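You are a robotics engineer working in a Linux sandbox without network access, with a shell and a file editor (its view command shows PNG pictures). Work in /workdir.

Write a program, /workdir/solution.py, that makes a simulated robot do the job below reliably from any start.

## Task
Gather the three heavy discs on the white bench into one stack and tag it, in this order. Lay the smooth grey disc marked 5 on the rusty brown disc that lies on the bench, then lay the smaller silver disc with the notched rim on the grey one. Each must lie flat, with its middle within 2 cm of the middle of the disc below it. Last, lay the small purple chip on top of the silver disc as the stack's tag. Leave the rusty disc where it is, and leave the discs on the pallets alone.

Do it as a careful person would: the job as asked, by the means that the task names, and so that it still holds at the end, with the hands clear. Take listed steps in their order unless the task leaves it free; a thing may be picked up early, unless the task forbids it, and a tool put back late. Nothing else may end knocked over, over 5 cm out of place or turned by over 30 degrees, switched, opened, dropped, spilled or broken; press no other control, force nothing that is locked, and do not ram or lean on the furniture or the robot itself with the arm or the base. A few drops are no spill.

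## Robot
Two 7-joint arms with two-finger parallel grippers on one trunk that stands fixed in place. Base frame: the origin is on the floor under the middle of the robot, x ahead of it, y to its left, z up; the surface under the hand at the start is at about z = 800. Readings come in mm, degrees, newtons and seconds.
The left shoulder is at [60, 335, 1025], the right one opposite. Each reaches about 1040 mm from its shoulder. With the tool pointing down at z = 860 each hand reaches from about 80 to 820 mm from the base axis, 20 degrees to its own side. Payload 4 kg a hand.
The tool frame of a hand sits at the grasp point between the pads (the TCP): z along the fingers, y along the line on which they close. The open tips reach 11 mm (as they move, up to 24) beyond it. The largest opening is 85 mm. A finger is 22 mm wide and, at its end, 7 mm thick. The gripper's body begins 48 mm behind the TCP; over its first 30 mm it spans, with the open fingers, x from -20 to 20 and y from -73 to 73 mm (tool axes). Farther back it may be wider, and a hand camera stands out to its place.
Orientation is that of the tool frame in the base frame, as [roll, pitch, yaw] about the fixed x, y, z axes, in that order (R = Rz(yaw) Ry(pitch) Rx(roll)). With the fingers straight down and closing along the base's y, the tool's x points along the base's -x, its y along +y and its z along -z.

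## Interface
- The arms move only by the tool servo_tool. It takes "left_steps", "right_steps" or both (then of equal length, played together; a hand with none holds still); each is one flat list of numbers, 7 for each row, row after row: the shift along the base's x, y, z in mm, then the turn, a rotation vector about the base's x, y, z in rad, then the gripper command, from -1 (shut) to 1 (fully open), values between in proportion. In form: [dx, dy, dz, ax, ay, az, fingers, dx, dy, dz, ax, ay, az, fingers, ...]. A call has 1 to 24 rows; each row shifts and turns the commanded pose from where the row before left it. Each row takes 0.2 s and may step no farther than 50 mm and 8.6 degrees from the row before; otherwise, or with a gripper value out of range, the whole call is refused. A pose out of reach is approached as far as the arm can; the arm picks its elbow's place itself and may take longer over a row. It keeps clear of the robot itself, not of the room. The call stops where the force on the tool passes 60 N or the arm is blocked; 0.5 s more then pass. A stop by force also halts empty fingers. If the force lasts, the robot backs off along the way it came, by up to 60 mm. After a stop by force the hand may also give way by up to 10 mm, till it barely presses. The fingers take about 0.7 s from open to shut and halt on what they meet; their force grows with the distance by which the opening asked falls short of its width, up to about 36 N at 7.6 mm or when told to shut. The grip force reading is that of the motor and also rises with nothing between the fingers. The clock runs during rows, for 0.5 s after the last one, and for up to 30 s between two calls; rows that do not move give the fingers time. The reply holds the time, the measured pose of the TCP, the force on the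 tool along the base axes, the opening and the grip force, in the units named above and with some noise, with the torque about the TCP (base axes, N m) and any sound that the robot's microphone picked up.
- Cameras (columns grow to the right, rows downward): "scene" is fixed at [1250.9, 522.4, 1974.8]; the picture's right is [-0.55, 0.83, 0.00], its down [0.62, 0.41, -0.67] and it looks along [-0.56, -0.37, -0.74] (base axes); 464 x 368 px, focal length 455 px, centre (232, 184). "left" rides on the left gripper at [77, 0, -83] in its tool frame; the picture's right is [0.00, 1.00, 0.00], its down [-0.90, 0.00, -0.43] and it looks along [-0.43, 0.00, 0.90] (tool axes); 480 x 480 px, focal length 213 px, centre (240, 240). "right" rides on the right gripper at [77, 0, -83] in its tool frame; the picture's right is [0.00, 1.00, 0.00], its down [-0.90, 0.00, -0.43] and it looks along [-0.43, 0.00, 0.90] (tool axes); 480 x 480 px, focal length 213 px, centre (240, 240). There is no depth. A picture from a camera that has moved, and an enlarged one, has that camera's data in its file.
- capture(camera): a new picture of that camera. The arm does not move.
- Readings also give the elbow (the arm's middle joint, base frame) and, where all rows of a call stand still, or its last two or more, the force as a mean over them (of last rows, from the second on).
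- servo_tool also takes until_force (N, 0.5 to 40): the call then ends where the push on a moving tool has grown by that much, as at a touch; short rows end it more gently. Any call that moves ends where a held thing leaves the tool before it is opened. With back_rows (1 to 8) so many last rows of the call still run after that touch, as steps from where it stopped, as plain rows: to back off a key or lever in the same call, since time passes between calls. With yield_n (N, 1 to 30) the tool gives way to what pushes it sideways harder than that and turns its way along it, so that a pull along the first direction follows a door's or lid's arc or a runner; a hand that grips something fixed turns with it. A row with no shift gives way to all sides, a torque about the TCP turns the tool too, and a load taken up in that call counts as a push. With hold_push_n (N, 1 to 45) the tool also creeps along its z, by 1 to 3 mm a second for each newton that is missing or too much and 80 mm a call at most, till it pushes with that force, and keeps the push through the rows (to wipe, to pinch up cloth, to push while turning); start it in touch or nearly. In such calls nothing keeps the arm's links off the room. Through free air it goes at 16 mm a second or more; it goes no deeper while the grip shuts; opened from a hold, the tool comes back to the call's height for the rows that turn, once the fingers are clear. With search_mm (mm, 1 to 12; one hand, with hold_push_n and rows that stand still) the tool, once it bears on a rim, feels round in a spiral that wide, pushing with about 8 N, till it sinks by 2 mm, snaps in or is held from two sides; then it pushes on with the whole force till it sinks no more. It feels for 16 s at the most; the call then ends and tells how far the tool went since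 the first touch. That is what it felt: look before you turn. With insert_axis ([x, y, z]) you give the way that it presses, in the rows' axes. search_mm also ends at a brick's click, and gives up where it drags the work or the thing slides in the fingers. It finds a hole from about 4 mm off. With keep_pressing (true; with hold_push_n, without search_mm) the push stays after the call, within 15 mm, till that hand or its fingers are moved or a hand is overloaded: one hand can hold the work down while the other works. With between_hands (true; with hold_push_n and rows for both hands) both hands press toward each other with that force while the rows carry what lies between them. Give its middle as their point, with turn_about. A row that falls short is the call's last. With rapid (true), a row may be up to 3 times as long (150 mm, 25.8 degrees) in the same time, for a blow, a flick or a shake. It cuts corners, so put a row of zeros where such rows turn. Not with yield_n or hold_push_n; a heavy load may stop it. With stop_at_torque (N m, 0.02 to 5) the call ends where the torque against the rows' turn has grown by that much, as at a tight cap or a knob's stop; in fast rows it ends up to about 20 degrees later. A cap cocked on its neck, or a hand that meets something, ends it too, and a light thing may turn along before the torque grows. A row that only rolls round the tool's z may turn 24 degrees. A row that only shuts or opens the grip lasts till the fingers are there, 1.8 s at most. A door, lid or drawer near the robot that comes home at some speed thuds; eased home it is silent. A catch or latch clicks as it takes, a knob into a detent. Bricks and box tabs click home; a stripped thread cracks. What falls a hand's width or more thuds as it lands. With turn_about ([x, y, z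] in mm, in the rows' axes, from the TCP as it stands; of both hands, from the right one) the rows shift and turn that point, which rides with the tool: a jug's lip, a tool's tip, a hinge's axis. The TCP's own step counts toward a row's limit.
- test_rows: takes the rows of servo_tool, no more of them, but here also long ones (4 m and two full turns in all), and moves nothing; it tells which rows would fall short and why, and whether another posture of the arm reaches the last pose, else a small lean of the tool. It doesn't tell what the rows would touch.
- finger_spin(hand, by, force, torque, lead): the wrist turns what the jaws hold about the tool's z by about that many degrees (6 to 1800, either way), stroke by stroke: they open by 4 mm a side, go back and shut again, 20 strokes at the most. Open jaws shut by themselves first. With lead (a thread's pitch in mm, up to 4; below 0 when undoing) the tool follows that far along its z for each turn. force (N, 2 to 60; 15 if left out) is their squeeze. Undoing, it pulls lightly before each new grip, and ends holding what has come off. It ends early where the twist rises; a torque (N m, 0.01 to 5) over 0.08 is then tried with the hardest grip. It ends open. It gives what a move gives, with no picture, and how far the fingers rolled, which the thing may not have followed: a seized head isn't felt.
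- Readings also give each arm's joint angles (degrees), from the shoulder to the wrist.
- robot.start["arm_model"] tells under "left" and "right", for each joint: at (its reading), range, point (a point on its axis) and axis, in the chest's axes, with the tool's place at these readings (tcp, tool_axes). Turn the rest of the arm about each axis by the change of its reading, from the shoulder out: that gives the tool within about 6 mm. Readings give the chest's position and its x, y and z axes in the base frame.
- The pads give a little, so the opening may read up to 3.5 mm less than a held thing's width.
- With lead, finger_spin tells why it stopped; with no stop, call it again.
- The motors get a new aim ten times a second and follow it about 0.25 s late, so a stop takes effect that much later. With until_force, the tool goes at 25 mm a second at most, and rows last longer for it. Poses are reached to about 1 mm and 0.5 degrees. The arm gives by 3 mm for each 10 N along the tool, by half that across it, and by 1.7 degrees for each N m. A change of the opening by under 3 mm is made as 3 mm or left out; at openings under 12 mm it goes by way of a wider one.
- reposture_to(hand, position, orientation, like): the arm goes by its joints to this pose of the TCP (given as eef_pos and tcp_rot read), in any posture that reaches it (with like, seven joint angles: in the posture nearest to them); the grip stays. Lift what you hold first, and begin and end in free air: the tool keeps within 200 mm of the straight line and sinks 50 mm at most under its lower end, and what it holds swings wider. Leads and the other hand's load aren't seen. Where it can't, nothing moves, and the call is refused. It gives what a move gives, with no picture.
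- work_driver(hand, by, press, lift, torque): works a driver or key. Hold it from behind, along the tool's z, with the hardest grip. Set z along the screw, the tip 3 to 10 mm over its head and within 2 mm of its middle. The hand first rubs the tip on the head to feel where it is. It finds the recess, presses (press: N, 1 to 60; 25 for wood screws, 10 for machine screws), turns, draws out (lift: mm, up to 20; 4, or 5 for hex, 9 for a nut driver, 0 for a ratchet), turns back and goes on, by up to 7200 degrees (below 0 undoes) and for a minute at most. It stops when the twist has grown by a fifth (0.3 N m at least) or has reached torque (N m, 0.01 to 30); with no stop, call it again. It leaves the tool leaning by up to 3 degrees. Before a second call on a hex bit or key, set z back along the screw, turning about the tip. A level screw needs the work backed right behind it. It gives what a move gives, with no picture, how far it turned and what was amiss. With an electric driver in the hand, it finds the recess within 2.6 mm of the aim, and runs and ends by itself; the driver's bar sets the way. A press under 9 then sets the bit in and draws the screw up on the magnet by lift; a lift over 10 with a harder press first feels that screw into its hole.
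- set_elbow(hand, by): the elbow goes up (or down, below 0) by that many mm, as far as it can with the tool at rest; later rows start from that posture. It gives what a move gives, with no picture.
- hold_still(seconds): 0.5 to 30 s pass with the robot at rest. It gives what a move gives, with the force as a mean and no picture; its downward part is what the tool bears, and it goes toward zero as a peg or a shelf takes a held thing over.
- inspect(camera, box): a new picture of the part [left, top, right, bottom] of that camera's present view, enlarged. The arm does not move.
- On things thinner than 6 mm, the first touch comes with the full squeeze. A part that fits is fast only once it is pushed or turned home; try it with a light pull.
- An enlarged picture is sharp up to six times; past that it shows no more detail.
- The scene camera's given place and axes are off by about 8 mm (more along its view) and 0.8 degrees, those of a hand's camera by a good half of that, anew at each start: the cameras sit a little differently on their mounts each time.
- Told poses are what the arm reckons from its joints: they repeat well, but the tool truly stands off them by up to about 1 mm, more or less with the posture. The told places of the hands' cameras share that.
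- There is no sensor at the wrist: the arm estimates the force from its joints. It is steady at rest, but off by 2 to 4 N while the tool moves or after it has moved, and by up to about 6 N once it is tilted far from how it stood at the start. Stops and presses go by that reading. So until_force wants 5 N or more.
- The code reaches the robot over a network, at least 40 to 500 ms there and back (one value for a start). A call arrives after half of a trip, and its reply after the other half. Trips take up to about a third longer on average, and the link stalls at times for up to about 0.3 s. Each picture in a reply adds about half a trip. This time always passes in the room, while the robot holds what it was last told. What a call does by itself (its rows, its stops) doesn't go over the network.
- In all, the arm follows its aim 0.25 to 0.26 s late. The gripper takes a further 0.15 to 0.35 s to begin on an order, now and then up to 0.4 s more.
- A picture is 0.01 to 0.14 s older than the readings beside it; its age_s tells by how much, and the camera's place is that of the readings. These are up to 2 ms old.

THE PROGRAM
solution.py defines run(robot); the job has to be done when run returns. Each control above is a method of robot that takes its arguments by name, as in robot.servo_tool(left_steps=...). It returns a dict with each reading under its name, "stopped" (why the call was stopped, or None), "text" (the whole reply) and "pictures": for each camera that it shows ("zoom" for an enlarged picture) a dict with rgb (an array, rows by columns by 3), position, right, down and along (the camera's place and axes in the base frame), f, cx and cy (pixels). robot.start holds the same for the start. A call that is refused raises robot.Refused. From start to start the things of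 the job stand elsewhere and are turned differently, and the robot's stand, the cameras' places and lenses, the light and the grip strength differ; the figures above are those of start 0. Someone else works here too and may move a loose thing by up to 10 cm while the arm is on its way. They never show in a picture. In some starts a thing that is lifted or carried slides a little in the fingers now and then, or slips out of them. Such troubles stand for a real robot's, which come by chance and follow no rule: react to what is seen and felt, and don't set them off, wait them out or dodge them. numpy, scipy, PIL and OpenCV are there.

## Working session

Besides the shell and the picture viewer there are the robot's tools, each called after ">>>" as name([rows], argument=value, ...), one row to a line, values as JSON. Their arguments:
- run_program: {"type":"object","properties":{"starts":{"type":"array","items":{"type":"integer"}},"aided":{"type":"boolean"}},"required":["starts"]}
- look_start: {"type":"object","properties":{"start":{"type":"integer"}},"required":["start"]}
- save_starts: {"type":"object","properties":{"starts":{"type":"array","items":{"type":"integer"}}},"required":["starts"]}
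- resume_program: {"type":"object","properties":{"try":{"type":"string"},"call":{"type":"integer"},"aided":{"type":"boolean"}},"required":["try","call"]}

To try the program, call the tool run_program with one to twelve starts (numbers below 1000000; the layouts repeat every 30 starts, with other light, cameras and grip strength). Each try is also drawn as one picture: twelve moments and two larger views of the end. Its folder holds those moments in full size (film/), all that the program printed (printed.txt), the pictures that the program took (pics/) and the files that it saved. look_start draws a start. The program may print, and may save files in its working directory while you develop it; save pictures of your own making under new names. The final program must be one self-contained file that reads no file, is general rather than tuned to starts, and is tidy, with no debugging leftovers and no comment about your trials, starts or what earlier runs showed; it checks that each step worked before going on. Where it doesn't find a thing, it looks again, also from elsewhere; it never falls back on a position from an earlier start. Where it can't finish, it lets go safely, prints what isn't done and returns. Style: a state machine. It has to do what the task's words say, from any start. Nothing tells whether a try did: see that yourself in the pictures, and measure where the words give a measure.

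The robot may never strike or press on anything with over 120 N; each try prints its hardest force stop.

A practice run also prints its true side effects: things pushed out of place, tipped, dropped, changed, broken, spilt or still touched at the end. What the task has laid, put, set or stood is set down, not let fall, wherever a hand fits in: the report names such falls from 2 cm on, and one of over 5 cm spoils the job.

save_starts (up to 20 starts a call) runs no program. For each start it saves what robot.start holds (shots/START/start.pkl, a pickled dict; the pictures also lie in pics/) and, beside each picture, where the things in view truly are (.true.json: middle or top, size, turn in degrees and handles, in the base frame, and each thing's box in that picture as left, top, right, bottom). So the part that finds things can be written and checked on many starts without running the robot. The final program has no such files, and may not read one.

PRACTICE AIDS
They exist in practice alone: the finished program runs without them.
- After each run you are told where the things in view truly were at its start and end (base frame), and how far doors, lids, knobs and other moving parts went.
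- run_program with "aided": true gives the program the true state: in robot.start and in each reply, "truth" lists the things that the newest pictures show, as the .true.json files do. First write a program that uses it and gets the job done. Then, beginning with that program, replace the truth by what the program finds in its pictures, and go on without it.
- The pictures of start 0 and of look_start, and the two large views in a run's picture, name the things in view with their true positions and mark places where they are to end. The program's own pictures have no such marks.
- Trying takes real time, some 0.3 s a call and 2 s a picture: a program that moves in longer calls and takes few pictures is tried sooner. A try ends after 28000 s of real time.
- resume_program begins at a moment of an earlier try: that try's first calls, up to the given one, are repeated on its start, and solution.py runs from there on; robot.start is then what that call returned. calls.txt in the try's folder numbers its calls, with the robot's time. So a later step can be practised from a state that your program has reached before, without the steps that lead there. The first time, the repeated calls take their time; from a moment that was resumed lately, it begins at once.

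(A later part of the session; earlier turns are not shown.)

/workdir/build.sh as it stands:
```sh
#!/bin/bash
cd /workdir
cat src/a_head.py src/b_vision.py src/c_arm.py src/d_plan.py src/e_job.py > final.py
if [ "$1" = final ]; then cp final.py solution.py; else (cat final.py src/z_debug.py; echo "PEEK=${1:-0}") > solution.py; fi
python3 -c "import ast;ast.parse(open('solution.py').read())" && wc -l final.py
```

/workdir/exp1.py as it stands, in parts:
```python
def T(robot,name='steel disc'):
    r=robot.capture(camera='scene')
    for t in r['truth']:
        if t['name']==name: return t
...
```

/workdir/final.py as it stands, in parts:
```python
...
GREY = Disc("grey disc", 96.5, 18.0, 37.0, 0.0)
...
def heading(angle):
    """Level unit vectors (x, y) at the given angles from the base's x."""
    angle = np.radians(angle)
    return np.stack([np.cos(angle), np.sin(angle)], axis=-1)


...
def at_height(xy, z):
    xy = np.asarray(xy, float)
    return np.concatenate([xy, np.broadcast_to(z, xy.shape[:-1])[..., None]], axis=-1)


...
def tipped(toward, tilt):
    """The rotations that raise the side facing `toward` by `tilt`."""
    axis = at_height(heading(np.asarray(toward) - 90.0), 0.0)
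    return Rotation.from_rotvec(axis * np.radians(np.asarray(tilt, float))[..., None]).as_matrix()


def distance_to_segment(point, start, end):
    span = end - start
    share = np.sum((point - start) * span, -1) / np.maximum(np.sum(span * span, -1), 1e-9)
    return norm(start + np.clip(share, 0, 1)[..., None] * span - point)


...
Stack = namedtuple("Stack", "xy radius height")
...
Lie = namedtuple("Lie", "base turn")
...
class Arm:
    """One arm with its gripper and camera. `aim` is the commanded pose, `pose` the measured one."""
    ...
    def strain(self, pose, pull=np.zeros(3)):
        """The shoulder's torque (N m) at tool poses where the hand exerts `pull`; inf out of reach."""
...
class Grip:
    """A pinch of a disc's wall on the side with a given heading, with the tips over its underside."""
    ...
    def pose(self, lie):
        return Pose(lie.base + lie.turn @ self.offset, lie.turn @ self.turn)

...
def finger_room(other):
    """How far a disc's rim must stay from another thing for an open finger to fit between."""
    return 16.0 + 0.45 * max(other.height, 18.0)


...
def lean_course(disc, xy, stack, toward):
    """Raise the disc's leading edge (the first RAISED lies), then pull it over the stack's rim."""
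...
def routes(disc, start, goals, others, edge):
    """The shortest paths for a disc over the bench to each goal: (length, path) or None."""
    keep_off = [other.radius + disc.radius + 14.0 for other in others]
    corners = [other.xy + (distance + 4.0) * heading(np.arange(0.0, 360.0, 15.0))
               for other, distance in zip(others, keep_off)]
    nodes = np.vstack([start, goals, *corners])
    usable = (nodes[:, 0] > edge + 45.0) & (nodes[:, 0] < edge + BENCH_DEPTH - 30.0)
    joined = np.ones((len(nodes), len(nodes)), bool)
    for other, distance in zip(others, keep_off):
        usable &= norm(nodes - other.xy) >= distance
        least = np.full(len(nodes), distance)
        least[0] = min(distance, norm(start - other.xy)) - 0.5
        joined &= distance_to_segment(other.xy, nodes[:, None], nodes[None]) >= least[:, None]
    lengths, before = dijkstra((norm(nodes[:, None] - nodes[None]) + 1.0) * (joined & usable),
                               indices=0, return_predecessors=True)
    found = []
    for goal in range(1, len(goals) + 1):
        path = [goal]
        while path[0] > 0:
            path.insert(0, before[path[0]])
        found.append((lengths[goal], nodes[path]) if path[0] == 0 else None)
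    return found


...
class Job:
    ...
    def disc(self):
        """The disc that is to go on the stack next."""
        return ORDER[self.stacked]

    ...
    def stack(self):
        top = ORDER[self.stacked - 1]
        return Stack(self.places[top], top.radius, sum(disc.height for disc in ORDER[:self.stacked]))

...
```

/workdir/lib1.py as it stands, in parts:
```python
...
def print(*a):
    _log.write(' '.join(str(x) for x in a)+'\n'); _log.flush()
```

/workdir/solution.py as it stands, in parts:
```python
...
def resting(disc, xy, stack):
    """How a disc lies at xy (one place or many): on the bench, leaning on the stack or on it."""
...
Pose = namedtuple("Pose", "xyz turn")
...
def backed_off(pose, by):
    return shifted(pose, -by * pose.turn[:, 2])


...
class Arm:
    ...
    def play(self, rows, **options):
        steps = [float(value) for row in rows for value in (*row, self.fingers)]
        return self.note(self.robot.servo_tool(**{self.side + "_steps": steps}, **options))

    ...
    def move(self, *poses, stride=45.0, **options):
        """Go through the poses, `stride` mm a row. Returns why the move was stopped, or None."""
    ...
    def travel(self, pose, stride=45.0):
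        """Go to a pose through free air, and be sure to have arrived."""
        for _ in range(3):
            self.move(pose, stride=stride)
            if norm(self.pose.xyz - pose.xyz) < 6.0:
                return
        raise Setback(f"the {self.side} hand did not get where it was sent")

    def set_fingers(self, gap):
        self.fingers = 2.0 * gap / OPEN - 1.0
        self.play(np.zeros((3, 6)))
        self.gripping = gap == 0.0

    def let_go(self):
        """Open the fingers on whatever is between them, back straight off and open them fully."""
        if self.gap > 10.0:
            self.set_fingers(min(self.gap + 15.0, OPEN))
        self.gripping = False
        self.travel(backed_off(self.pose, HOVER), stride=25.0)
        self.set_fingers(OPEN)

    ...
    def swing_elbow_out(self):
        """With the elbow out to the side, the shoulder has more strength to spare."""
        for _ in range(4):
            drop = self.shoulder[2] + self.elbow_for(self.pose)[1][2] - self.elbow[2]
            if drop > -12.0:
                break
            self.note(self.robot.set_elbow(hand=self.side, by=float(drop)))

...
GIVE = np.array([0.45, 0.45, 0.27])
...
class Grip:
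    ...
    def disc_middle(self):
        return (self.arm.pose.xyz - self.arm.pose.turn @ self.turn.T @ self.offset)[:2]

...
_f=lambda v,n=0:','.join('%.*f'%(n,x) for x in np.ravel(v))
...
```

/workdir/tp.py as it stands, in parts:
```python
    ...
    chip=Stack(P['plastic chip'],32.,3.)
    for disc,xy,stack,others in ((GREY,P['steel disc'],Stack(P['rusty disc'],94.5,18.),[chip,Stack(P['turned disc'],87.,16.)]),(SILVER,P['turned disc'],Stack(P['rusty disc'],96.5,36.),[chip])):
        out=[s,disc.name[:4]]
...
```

```bash
cd /workdir && cat > st0.py <<'E'
import pickle,json,time,sys
exec(''.join(open(f'src/{f}.py').read() for f in ('a_head','b_vision','c_arm','d_plan')))
EDGE=[420,470,420,470,420,470,370,420,370,470,420,420,420,470,370,470,470,420,420,370,370,470,420,470,420,420,420,370,470,370]
class Rb: start=pickle.load(open('shots/0/start.pkl','rb'))
arms=[Arm(Rb,'left'),Arm(Rb,'right')]
for s in range(30):
    T={t['name']:t for t in json.load(open(f'shots/{s}/pics/000_scene.true.json'))['things']}
    P={k:np.array(v['centre'][:2]) for k,v in T.items()}; E=EDGE[s]
    chip=Stack(P['plastic chip'],32.,3.); stack=Stack(P['rusty disc'],94.5,18.); disc=GREY; out=[]
    for lean,others,hm in ((0,[chip],16),(0,[],16),(0,[],-20),(6,[chip],16)):
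        best=(99,)
        for a in np.arange(-180,180,2.):
            xy=stack.xy-(stack.radius+disc.radius+finger_room(stack)+4)*heading(a); heel=xy-disc.radius*heading(a)
            if heel[0]<E+hm or xy[0]<E+35 or any(distance_to_segment(o.xy,xy,stack.xy)<o.radius+disc.radius+13 for o in others): continue
            c=lean_course(disc,xy,stack,a)
            for arm in arms:
                for l in {lean,-lean}:
                    g=Grip(arm,disc,a,l,c.lies); best=min(best,(round(arm.strain(g.pose(c.lies),c.pulls).max(),1),arm.side[0],a))
        out.append('%5.1f %s %4.0f'%best)
    print('%2d'%s,P['rusty disc'],E,' | '.join(out))
E
python3 st0.py; cat kin.py | head -60
```

```text
 0 [600.  65.] 420  26.9 l  -60 |  26.9 l  -60 |  26.5 l  -54 |  26.6 l  -60
 1 [752. 203.] 470  33.8 l  -34 |  33.8 l  -34 |  33.4 l  -26 |  33.6 l  -36
 2 [531. 123.] 420  23.8 l  -74 |  23.8 l  -74 |  23.2 l  -70 |  23.0 l  -74
 3 [668. 180.] 470  29.4 l  -56 |  29.4 l  -56 |  28.6 l  -48 |  28.7 l  -56
 4 [623. 160.] 420  26.2 l  -54 |  26.2 l  -54 |  25.7 l  -46 |  25.8 l  -54
 5 [687. 125.] 470  38.5 l  -94 |  31.1 l  -52 |  30.5 l  -42 |  36.8 l  -94
 6 [513. 162.] 370  21.7 l  -68 |  21.7 l  -68 |  20.9 l  -62 |  21.1 l  -68
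 7 [528. 104.] 420  29.5 r   74 |  23.8 l  -74 |  23.5 l  -72 |  29.1 r   74
 8 [534. 118.] 370  22.6 l  -64 |  22.6 l  -64 |  21.7 l  -56 |  22.2 l  -64
 9 [680. 120.] 470  35.8 l  -84 |  30.9 l  -54 |  30.2 l  -44 |  34.3 l  -84
10 [559. 125.] 420  24.5 l  -68 |  24.5 l  -68 |  23.7 l  -62 |  23.9 l  -68
11 [521. 164.] 420  23.3 l  -76 |  23.3 l  -76 |  23.0 l  -74 |  22.4 l  -76
12 [611. 101.] 420  26.7 l  -58 |  26.7 l  -58 |  26.2 l  -50 |  26.3 l  -58
13 [557. 162.] 470  34.4 r   78 |  25.8 l  -78 |  25.8 l  -78 |  33.6 l   78
14 [552. 115.] 370  30.6 r   60 |  23.1 l  -60 |  22.4 l  -52 |  30.6 r   60
15 [572. 124.] 470  26.6 l  -76 |  26.6 l  -76 |  26.2 l  -74 |  25.6 l  -76
16 [741.  79.] 470  38.2 l  -68 |  35.3 l  -38 |  35.2 l  -34 |  36.9 l  -68
17 [555. 172.] 420  24.0 l  -68 |  24.0 l  -68 |  23.4 l  -64 |  23.3 l  -68
18 [613.  96.] 420  26.8 l  -56 |  26.8 l  -56 |  26.3 l  -48 |  26.5 l  -56
19 [608. 162.] 370  31.6 l   46 |  24.7 l  -46 |  24.3 l  -36 |  30.1 l   46
20 [470. 204.] 370  27.8 l   76 |  20.5 l  -76 |  20.2 l  -74 |  26.9 l   76
21 [617. 188.] 470  34.5 l   66 |  27.6 l  -66 |  26.6 l  -60 |  33.2 l -104
22 [590.  95.] 420  32.0 r   62 |  25.9 l  -62 |  25.2 l  -54 |  31.4 l -102
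23 [654. 140.] 470  29.0 l  -58 |  29.0 l  -58 |  28.3 l  -50 |  28.4 l  -58
24 [588.  87.] 420  25.9 l  -62 |  25.9 l  -62 |  25.2 l  -54 |  25.4 l  -62
25 [537. 128.] 420  23.8 l  -72 |  23.8 l  -72 |  23.5 l  -70 |  23.1 l  -72
26 [533. 133.] 420  31.1 r   74 |  23.8 l  -74 |  23.2 l  -70 |  30.8 r   74
27 [615. 143.] 370  25.3 l  -44 |  25.3 l  -44 |  25.1 l  -36 |  25.4 l  -48
28 [648. 164.] 470  28.7 l  -60 |  28.7 l  -60 |  27.7 l  -52 |  28.0 l  -60
29 [497. 146.] 370  21.1 l  -70 |  21.1 l  -70 |  20.6 l  -66 |  20.6 l  -70
import numpy as np,pickle
from scipy.spatial.transform import Rotation as Rot
AM=pickle.load(open('shots/16/start.pkl','rb'))['arm_model']
def fk(h,q):
    m=AM[h]; R=np.eye(3); t=np.zeros(3); P=[];A=[]
    for i in range(7):
        p=R@np.array(m['point'][i])+t; a=R@np.array(m['axis'][i]); a/=np.linalg.norm(a)
        P.append(p);A.append(a)
        Q=Rot.from_rotvec(a*np.radians(q[i]-m['at'][i])).as_matrix()
        R=Q@R; t=Q@(t-p)+p
    up=np.array([0,0,1024.9])
    return np.array(P)+up,np.array(A),R@np.array(m['tcp'])+t+up,R@np.array(m['tool_axes']).T
def tau(h,q,F=(0,0,0),T=(0,0,0)):
    P,A,tcp,R=fk(h,q)
    ms=[(1,1.1636,P[1]+(P[3]-P[1])*.237),(2,1.1636,P[1]+(P[3]-P[1])*.78),(3,.93,P[3]+(P[5]-P[3])*.24),(4,.678,P[3]+(P[5]-P[3])*.866),(5,.678,P[5]+R[:,2]*45),(6,.5,P[5]+R[:,2]*136),(6,1.0,P[5]+R[:,2]*215)]
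    out=[]
    for j in range(7):
        M=sum((np.cross(c-P[j],[0,0,-9.81*m]) for k,m,c in ms if k>=j),np.zeros(3))/1e3+np.cross(tcp-P[j],F)/1e3+np.array(T)
        out.append(M@A[j])
    return np.round(out,1)
if __name__=='__main__':
    for h,q,F,T in [('left',[15.8, 60.5, -11.7, 49.4, 10.4, 71.2, 85.3],(4.2,0.6,-17.2),(-.39,-.7,.16)),
      ('left',[15.2, 60.9, -13.5, 49.2, 12.2, 71.1, 84.4],[7.7, 0.1, -14.0],[0.32, 0.31, 0.37]),
      ('left',[15.2, 60.8, -13.4, 49.7, 12.2, 70.4, 84.4],[0.8, 1.6, -15.8],[-0.31, -0.72, 0.23]),
      ('left',[1.5, 74.2, -69.3, 47.6, 63.7, 86.1, 64.8],(4.8,1.1,-16.5),(-.37,-.96,.47)),
      ('left',[14.1, 61.3, -16.7, 49.1, 15.1, 71.4, 82.9],[3.3, -1.8, -15.9],[-0.22, -1.31, 0.13]),
      ('right',[-14.4, 43.9, -50.6, 107.2, 44.4, 52.1, 121.6],[-2.1, -1.7, -28.4],[-0.56, -0.09, -0.04]),
      ('right',[-40.8, 51.2, -53.0, 90.0, 43.3, 61.6, 157.0],[-0.8, -0.8, -22.0],[0.88, -0.18, -0.2]),
      ('right',[-10.7, 56.4, -52.6, 54.1, 41.4, 85.3, 150.4],[0,0,0],[0,0,0])]:
        print(fk(h,q)[2].round(),tau(h,q),tau(h,q,F,T))
```

```bash
cd /workdir && cat > st1.py <<'E'
import pickle,json,time,sys
src=''.join(open(f'src/{f}.py').read() for f in ('a_head','b_vision','c_arm','d_plan')).replace('edge + 45.0','edge + EM').replace('disc.radius + 14.0 for','disc.radius + KO for')
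exec(src)
EDGE=[420,470,420,470,420,470,370,420,370,470,420,420,420,470,370,470,470,420,420,370,370,470,420,470,420,420,420,370,470,370]
class Rb: start=pickle.load(open('shots/0/start.pkl','rb'))
arms=[Arm(Rb,'left'),Arm(Rb,'right')]
def best(P,E,phis,leans,usechip,em,ko):
    global EM,KO; EM,KO=em,ko
    stack=Stack(P['rusty disc'],94.5,18.); disc=GREY; others=[Stack(P['turned disc'],87.,16.)]+[Stack(P['plastic chip'],32.,3.)]*usechip
    b=(99,'-',0,0,0)
    for phi in phis:
        A=np.arange(-180,180,3.); end=stack.xy-163*heading(A); need=219 if abs(phi)<25 else 207
        tr=-163*np.cos(np.radians(phi))+np.sqrt(need**2-(163*np.sin(np.radians(phi)))**2)
        S=end-tr*heading(A+phi); Rr=routes(disc,P['steel disc'],S,[stack,*others],E)
        for a,e,s,r in zip(A,end,S,Rr):
            if r is None or (s-disc.radius*heading(a+phi))[0]<E+16 or r[1][:,0].max()>800 or any(distance_to_segment(o.xy,s,e)<o.radius+disc.radius+13 for o in others): continue
            if (e-disc.radius*heading(a))[0]<E+8: continue
            tilt=np.degrees(np.arcsin(25/96.5/(1+np.cos(np.radians(abs(phi)+31)))))+1
            lies=Lie(at_height(np.array([e]),800+96.5*np.sin(np.radians(tilt))),tipped(np.array([a+phi]),np.array([tilt])))
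            pull=at_height(5.7*heading(np.array([a+phi])),22.7)
            for arm in arms:
                for l in leans:
                    g=Grip(arm,disc,a+phi,l,lies); b=min(b,(round(arm.strain(g.pose(lies),pull).max(),1),arm.side[0],a,phi,l))
    return '%5.1f %s %4.0f %3.0f %3.0f'%b
for s in map(int,sys.argv[1:]):
    T={t['name']:t for t in json.load(open(f'shots/{s}/pics/000_scene.true.json'))['things']}
    P={k:np.array(v['centre'][:2]) for k,v in T.items()}; E=EDGE[s]; PH=(0,-30,30,-45,45,-60,60)
    print('%2d'%s,P['rusty disc'],E,' | '.join([best(P,E,[0],[0],1,45,14),best(P,E,[0],[8,-8],1,45,14),best(P,E,[0],[0],1,15,6),best(P,E,[0],[0],0,15,6),best(P,E,PH,[0],1,45,14),best(P,E,PH+(75,-75,90,-90),[0],1,45,14)]))
E
python3 st1.py 0 1 3 4 5 9 11 12 13 15 16 18 21 23 28
```

```text
 0 [600.  65.] 420  31.3 r   60   0   0 |  31.2 r   60   0  -8 |  31.3 r   60   0   0 |  31.3 r   60   0   0 |  26.6 r   51  60   0 |  26.1 r   51  75   0
 1 [752. 203.] 470  33.7 l  -33   0   0 |  33.6 l  -39   0   8 |  33.7 l  -33   0   0 |  33.7 l  -33   0   0 |  28.8 l  -15 -60   0 |  25.9 l    6 -90   0
 3 [668. 180.] 470  36.3 l   57   0   0 |  34.3 l   57   0  -8 |  36.3 l   57   0   0 |  36.3 l   57   0   0 |  32.9 l   45  45   0 |  32.9 l   45  45   0
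 4 [623. 160.] 420  33.6 l   54   0   0 |  31.7 l   54   0  -8 |  33.6 l   54   0   0 |  33.6 l   54   0   0 |  30.4 l   42  45   0 |  30.4 l   42  45   0
 5 [687. 125.] 470  38.5 l   51   0   0 |  36.4 l   51   0  -8 |  38.5 l   51   0   0 |  31.1 l  -51   0   0 |  34.9 r   39  60   0 |  33.8 r   39  75   0
 9 [680. 120.] 470  38.7 l   54   0   0 |  36.6 l   54   0  -8 |  38.7 l   54   0   0 |  38.7 l   54   0   0 |  34.1 r   39  60   0 |  33.1 r   39  75   0
11 [521. 164.] 420  30.9 l   78   0   0 |  29.6 l   78   0  -8 |  21.7 l  -75   0   0 |  21.7 l  -75   0   0 |  27.7 r   69  60   0 |  27.7 r   69  60   0
12 [611. 101.] 420  33.4 r   57   0   0 |  33.4 r   60   0  -8 |  33.4 r   57   0   0 |  33.4 r   57   0   0 |  28.8 r   48  60   0 |  28.0 r   48  75   0
13 [557. 162.] 470  33.5 l   81   0   0 |  31.3 l -135   0   8 |  33.1 l   78   0   0 |  24.4 l  -78   0   0 |  30.6 r   75  60   0 |  30.6 r   75  60   0
15 [572. 124.] 470  33.2 r   75   0   0 |  32.5 r   75   0  -8 |  33.2 r   75   0   0 |  25.5 l  -75   0   0 |  29.0 r   69  60   0 |  29.0 r   69  60   0
16 [741.  79.] 470  40.9 r   39   0   0 |  39.7 l   39   0  -8 |  40.9 r   39   0   0 |  35.4 l  -39   0   0 |  33.1 l    3 -60   0 |  30.2 l   24 -90   0
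18 [613.  96.] 420  33.3 r   57   0   0 |  33.3 r   60   0  -8 |  33.3 r   57   0   0 |  33.3 r   57   0   0 |  28.6 r   45  60   0 |  27.7 r   45  75   0
21 [617. 188.] 470  34.2 l   66   0   0 |  32.3 l   66   0  -8 |  34.2 l   66   0   0 |  34.2 l   66   0   0 |  31.8 l   60  45   0 |  31.8 l   60  45   0
23 [654. 140.] 470  37.3 l   60   0   0 |  35.3 l   60   0  -8 |  37.3 l   60   0   0 |  37.3 l   60   0   0 |  33.5 r   48  60   0 |  32.8 r   48  75   0
28 [648. 164.] 470  36.0 l   60   0   0 |  34.0 l   60   0  -8 |  36.0 l   60   0   0 |  36.0 l   60   0   0 |  33.1 l   51  45   0 |  33.1 l   51  45   0
```

```bash
cd /workdir && cat > exp1.py <<'E'
def T(robot,name='steel disc'):
    r=robot.capture(camera='scene')
    for t in r['truth']:
        if t['name']==name: return t
def show(robot,arm,tag):
    t=T(robot); rise=(t['centre'][2]-809)*157/96.5
    print('  %-5s z %.1f slid %.1f e %s F %s g %.1f/%.0f | %s tilt %s'%(tag,arm.pose.xyz[2],arm.pose.xyz[2]-817.2-rise,_f(arm.pose.xyz-arm.aim.xyz),_f(arm.force),arm.gap,_last['r'][arm.side+'_finger_force'],_f(t['centre']),t['tilt']))
def trial(robot,arm,side,cock,short=None):
    disc=GREY; t=T(robot); xy=np.array(t['centre'][:2]); stack=Stack(xy+220*heading(side),94.5,18.)
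    course=lean_course(disc,xy,stack,side); grip=Grip(arm,disc,side,0.,course.lies)
    print('side',side,'cock',cock,'short',short,'strain %.1f'%arm.strain(grip.pose(course.lies),course.pulls)[:4].max())
    pose=grip.pose(resting(disc,xy,None)); arm.travel(backed_off(pose,60)); arm.swing_elbow_out()
    arm.move(backed_off(pose,32)); arm.move(pose,stride=5.,until_force=10.); arm.set_fingers(0. if short is None else 71.-short); arm.gripping=True
    poses=grip.pose(course.lies); aims=poses.xyz+course.pulls*GIVE; C=tipped(side,cock)
    piv=poses.xyz+poses.turn[:,:,2]*8.
    P=[Pose(a+(p-x)-C@(p-x),C@r) for a,x,p,r in zip(aims,poses.xyz,piv,poses.turn)]
    ok=not arm.move(*P[:4],stride=6.)
    if ok: show(robot,arm,'up'); ok=not arm.move(*P[4:],stride=8.)
    if ok: show(robot,arm,'pull'); arm.move(grip.pose(resting(disc,grip.disc_middle(),None)),stride=6.,until_force=30.)
    else: print('  SLIP'); arm.play(np.zeros((3,6)))
    arm.let_go()
def run(robot):
    arm=Arm(robot,'left')
    for side,cock,short in ((130,0,None),(-50,3,None),(130,6,None),(-50,0,None),(130,3,None),(-50,6,None),(130,-2,None)):
        trial(robot,arm,side,cock,short)
E
./build.sh 0; cat exp1.py >> solution.py
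```

```text
1038 final.py
```

>>> resume_program(try="015_start1", call=44, aided=true)

```text
start 1: the program ran to its end; ended at 233 s after 89 calls; force stops 0; side effects: none; picture: runs/017_start1/film.png
truly, at the start (base frame, mm): steel disc middle [623.0, -51.0, 809.0], turned -106.0 degrees; rusty disc middle [752.0, 203.0, 809.0], turned -80.0 degrees; turned disc middle [579.0, -395.0, 808.0], turned 78.0 degrees; plastic chip middle [677.0, 551.0, 801.0], turned -2.0 degrees
truly, at the end (base frame, mm): steel disc middle [493.0, 186.0, 809.0], turned -107.0 degrees; rusty disc middle [752.0, 203.0, 809.0], turned -80.0 degrees; turned disc middle [579.0, -395.0, 808.0], turned 78.0 degrees; plastic chip middle [677.0, 551.0, 801.0], turned -2.0 degrees; lot card middle [530.0, -630.0, 800.0], its own corners [[489.0, -569.0, 800.0], [495.0, -695.0, 800.0], [571.0, -691.0, 800.0], [565.0, -565.0, 801.0]], 100% lying open; ink pad middle [650.0, -640.0, 808.0], turned 0.0 degrees; demagnetiser switch middle [760.0, -611.0, 839.0], turned to 8.0 degrees (shut 8.0, open -8.0); lot card middle [530.0, -790.0, 801.0], its own corners [[494.0, -725.0, 800.0], [490.0, -852.0, 800.0], [566.0, -855.0, 800.0], [570.0, -728.0, 800.0]], 100% lying open
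truly, parts that move: demagnetiser switch turns from 8 (shut) to -8 (open) degrees: 8 at the start, 8 to 8 on the way, 8 at the end
side 130 cock 0 short None strain 31.6
  up    z 846.2 slid -0.3 e 0,0,-3 F 2,4,-24 g 70.7/20 | 576,92,827 tilt 11
  pull  z 847.7 slid 1.2 e -0,-2,-1 F 3,-2,-27 g 70.7/20 | 535,136,827 tilt 11
side -50 cock 3 short None strain 32.7
  up    z 843.9 slid 7.2 e -2,1,-5 F -4,1,-24 g 71.7/22 | 530,142,821 tilt 11
  SLIP
side 130 cock 6 short None strain 29.4
  up    z 845.3 slid 8.6 e 0,-0,-4 F -2,3,-24 g 72.1/22 | 552,119,821 tilt 7
  pull  z 847.7 slid 9.3 e 1,-3,-1 F 2,-1,-25 g 71.7/22 | 512,163,822 tilt 8
side -50 cock 0 short None strain 30.5
  up    z 837.9 slid 4.4 e -2,1,-11 F -1,-4,-19 g 71.1/22 | 508,169,819 tilt 13
  pull  z 840.0 slid 3.3 e -4,5,-9 F -4,4,-24 g 71.1/22 | 546,126,821 tilt 7
side 130 cock 3 short None strain 29.1
  up    z 845.6 slid 5.6 e 1,1,-4 F 0,5,-22 g 71.7/22 | 549,122,823 tilt 9
  pull  z 847.9 slid 6.3 e 2,-3,-1 F 4,-4,-25 g 71.7/22 | 509,166,824 tilt 9
side -50 cock 6 short None strain 30.2
  up    z 840.4 slid 10.2 e -3,2,-9 F -3,1,-18 g 72.1/22 | 503,172,817 tilt 13
  SLIP
side 130 cock -2 short None strain 27.8
  up    z 846.3 slid 1.4 e -0,1,-3 F 0,2,-30 g 70.7/21 | 534,140,826 tilt 10
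  pull  z 848.1 slid 1.6 e -0,-1,-1 F 3,0,-29 g 71.1/21 | 494,186,827 tilt 11
```

```bash
cd /workdir && cat runs/017*/printed.txt
```

```text
side 130 cock 0 short None strain 31.6
  up    z 846.2 slid -0.3 e 0,0,-3 F 2,4,-24 g 70.7/20 | 576,92,827 tilt 11
  pull  z 847.7 slid 1.2 e -0,-2,-1 F 3,-2,-27 g 70.7/20 | 535,136,827 tilt 11
side -50 cock 3 short None strain 32.7
  up    z 843.9 slid 7.2 e -2,1,-5 F -4,1,-24 g 71.7/22 | 530,142,821 tilt 11
  SLIP
side 130 cock 6 short None strain 29.4
  up    z 845.3 slid 8.6 e 0,-0,-4 F -2,3,-24 g 72.1/22 | 552,119,821 tilt 7
  pull  z 847.7 slid 9.3 e 1,-3,-1 F 2,-1,-25 g 71.7/22 | 512,163,822 tilt 8
side -50 cock 0 short None strain 30.5
  up    z 837.9 slid 4.4 e -2,1,-11 F -1,-4,-19 g 71.1/22 | 508,169,819 tilt 13
  pull  z 840.0 slid 3.3 e -4,5,-9 F -4,4,-24 g 71.1/22 | 546,126,821 tilt 7
side 130 cock 3 short None strain 29.1
  up    z 845.6 slid 5.6 e 1,1,-4 F 0,5,-22 g 71.7/22 | 549,122,823 tilt 9
  pull  z 847.9 slid 6.3 e 2,-3,-1 F 4,-4,-25 g 71.7/22 | 509,166,824 tilt 9
side -50 cock 6 short None strain 30.2
  up    z 840.4 slid 10.2 e -3,2,-9 F -3,1,-18 g 72.1/22 | 503,172,817 tilt 13
  SLIP
side 130 cock -2 short None strain 27.8
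  up    z 846.3 slid 1.4 e -0,1,-3 F 0,2,-30 g 70.7/21 | 534,140,826 tilt 10
  pull  z 848.1 slid 1.6 e -0,-1,-1 F 3,0,-29 g 71.1/21 | 494,186,827 tilt 11
```

```bash
cd /workdir && cat > exp1.py <<'E'
def T(robot,name='steel disc'):
    r=robot.capture(camera='scene')
    for t in r['truth']:
        if t['name']==name: return t
def show(robot,arm,tag,z0):
    t=T(robot); rise=(t['centre'][2]-809)*157/96.5
    print('  %-4s slid %.1f e %s F %s g %.1f/%.0f | %s tilt %s'%(tag,arm.pose.xyz[2]-z0-rise,_f(arm.pose.xyz-arm.aim.xyz),_f(arm.force),arm.gap,_last['r'][arm.side+'_finger_force'],_f(t['centre']),t['tilt']),end='')
def trial(robot,arm,side,cock,short=None,lean=0.):
    disc=GREY; t=T(robot); xy=np.array(t['centre'][:2]); stack=Stack(xy+200*heading(side),94.5,18.)
    course=lean_course(disc,xy,stack,side); grip=Grip(arm,disc,side,lean,course.lies)
    print('\nside',side,'cock',cock,'short',short,'lean',lean,'strain %.1f'%arm.strain(grip.pose(course.lies),course.pulls)[:4].max(),end='')
    pose=grip.pose(resting(disc,xy,None)); arm.travel(backed_off(pose,60)); arm.swing_elbow_out()
    arm.move(backed_off(pose,32)); arm.move(pose,stride=5.,until_force=10.); arm.set_fingers(0. if short is None else 71.-short); arm.gripping=True
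    print(' grip %.0f'%_last['r'][arm.side+'_finger_force'])
    poses=grip.pose(course.lies); aims=poses.xyz+course.pulls*GIVE; 
    piv=poses.xyz+poses.turn[:,:,2]*8.
    Cs=[tipped(side,c) for c in [0,max(cock,-3.2),max(cock,-6.4)]+[cock]*5]
    P=[Pose(a+(p-x)-C@(p-x),C@r) for a,x,p,r,C in zip(aims,poses.xyz,piv,poses.turn,Cs)]
    ok=not arm.move(*P[:4],stride=6.)
    if ok: show(robot,arm,'up',pose.xyz[2]); ok=not arm.move(*P[4:],stride=8.)
    if ok: show(robot,arm,'pull',pose.xyz[2]); arm.move(grip.pose(resting(disc,grip.disc_middle(),None)),stride=6.,until_force=30.)
    else: print('  SLIP',end=''); arm.play(np.zeros((3,6)))
    arm.let_go()
def run(robot):
    arm=Arm(robot,'left')
    for a in ((-100,-3,3),(80,-6,3),(-100,0,3),(80,-3,None,-24),(-100,-6,None,24),(80,-9.5,None,-24),(-100,-3,None,12),(80,-3,1.5)):
        trial(robot,arm,*a)
E
./build.sh 0; cat exp1.py >> solution.py
```

```text
1038 final.py
```

>>> resume_program(try="015_start1", call=44, aided=true)

```text
start 1: the program ran to its end; ended at 227 s after 92 calls; force stops 0; side effects: none; picture: runs/018_start1/film.png
truly, at the start (base frame, mm): steel disc middle [623.0, -51.0, 809.0], turned -106.0 degrees; rusty disc middle [752.0, 203.0, 809.0], turned -80.0 degrees; turned disc middle [579.0, -395.0, 808.0], turned 78.0 degrees; plastic chip middle [677.0, 551.0, 801.0], turned -2.0 degrees
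truly, at the end (base frame, mm): steel disc middle [550.0, 55.0, 809.0], turned -109.0 degrees; rusty disc middle [752.0, 203.0, 809.0], turned -80.0 degrees; turned disc middle [579.0, -395.0, 808.0], turned 78.0 degrees; plastic chip middle [677.0, 551.0, 801.0], turned -2.0 degrees; lot card middle [530.0, -630.0, 800.0], its own corners [[489.0, -569.0, 800.0], [495.0, -695.0, 800.0], [571.0, -691.0, 800.0], [565.0, -565.0, 801.0]], 100% lying open; ink pad middle [650.0, -640.0, 808.0], turned 0.0 degrees; demagnetiser switch middle [760.0, -611.0, 839.0], turned to 8.0 degrees (shut 8.0, open -8.0); lot card middle [530.0, -790.0, 801.0], its own corners [[494.0, -725.0, 800.0], [490.0, -852.0, 800.0], [566.0, -855.0, 800.0], [570.0, -728.0, 800.0]], 100% lying open
truly, parts that move: demagnetiser switch turns from 8 (shut) to -8 (open) degrees: 8 at the start, 8 to 8 on the way, 8 at the end

side -100 cock -3 short 3 lean 0.0 strain 34.2 grip 21
  up   slid 2.0 e 0,2,-6 F 1,-1,-28 g 70.7/21 | 574,99,824 tilt 9  pull slid 3.6 e -0,3,-6 F -1,6,-27 g 70.7/20 | 565,59,823 tilt 8
side 80 cock -6 short 3 lean 0.0 strain 33.7 grip 6
  SLIP
side -100 cock 0 short 3 lean 0.0 strain 35.2 grip 6
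  SLIP
side 80 cock -3 short None lean -24 strain 29.3 grip 22
  up   slid 4.9 e -0,2,-11 F 0,5,-23 g 71.7/22 | 561,56,819 tilt 6  SLIP
side -100 cock -6 short None lean 24 strain 30.1 grip 21
  SLIP
side 80 cock -9.5 short None lean -24 strain 28.4 grip 22
  up   slid 12.3 e 0,2,-10 F -0,5,-23 g 69.4/21 | 558,83,815 tilt 3  SLIP
side -100 cock -3 short None lean 12 strain 31.1 grip 22
  up   slid 1.3 e -1,2,-6 F -1,2,-28 g 71.1/21 | 559,99,824 tilt 9  pull slid 2.6 e -0,2,-5 F 0,4,-26 g 71.1/21 | 552,57,824 tilt 9
side 80 cock -3 short 1.5 lean 0.0 strain 32.8 grip 2
  up   slid 32.4 e -0,0,0 F 0,-0,-1 g 70.0/0 | 550,55,809 tilt 0  pull slid 31.9 e -0,-0,-0 F -0,-2,-0 g 70.0/0 | 550,55,809 tilt 0
```

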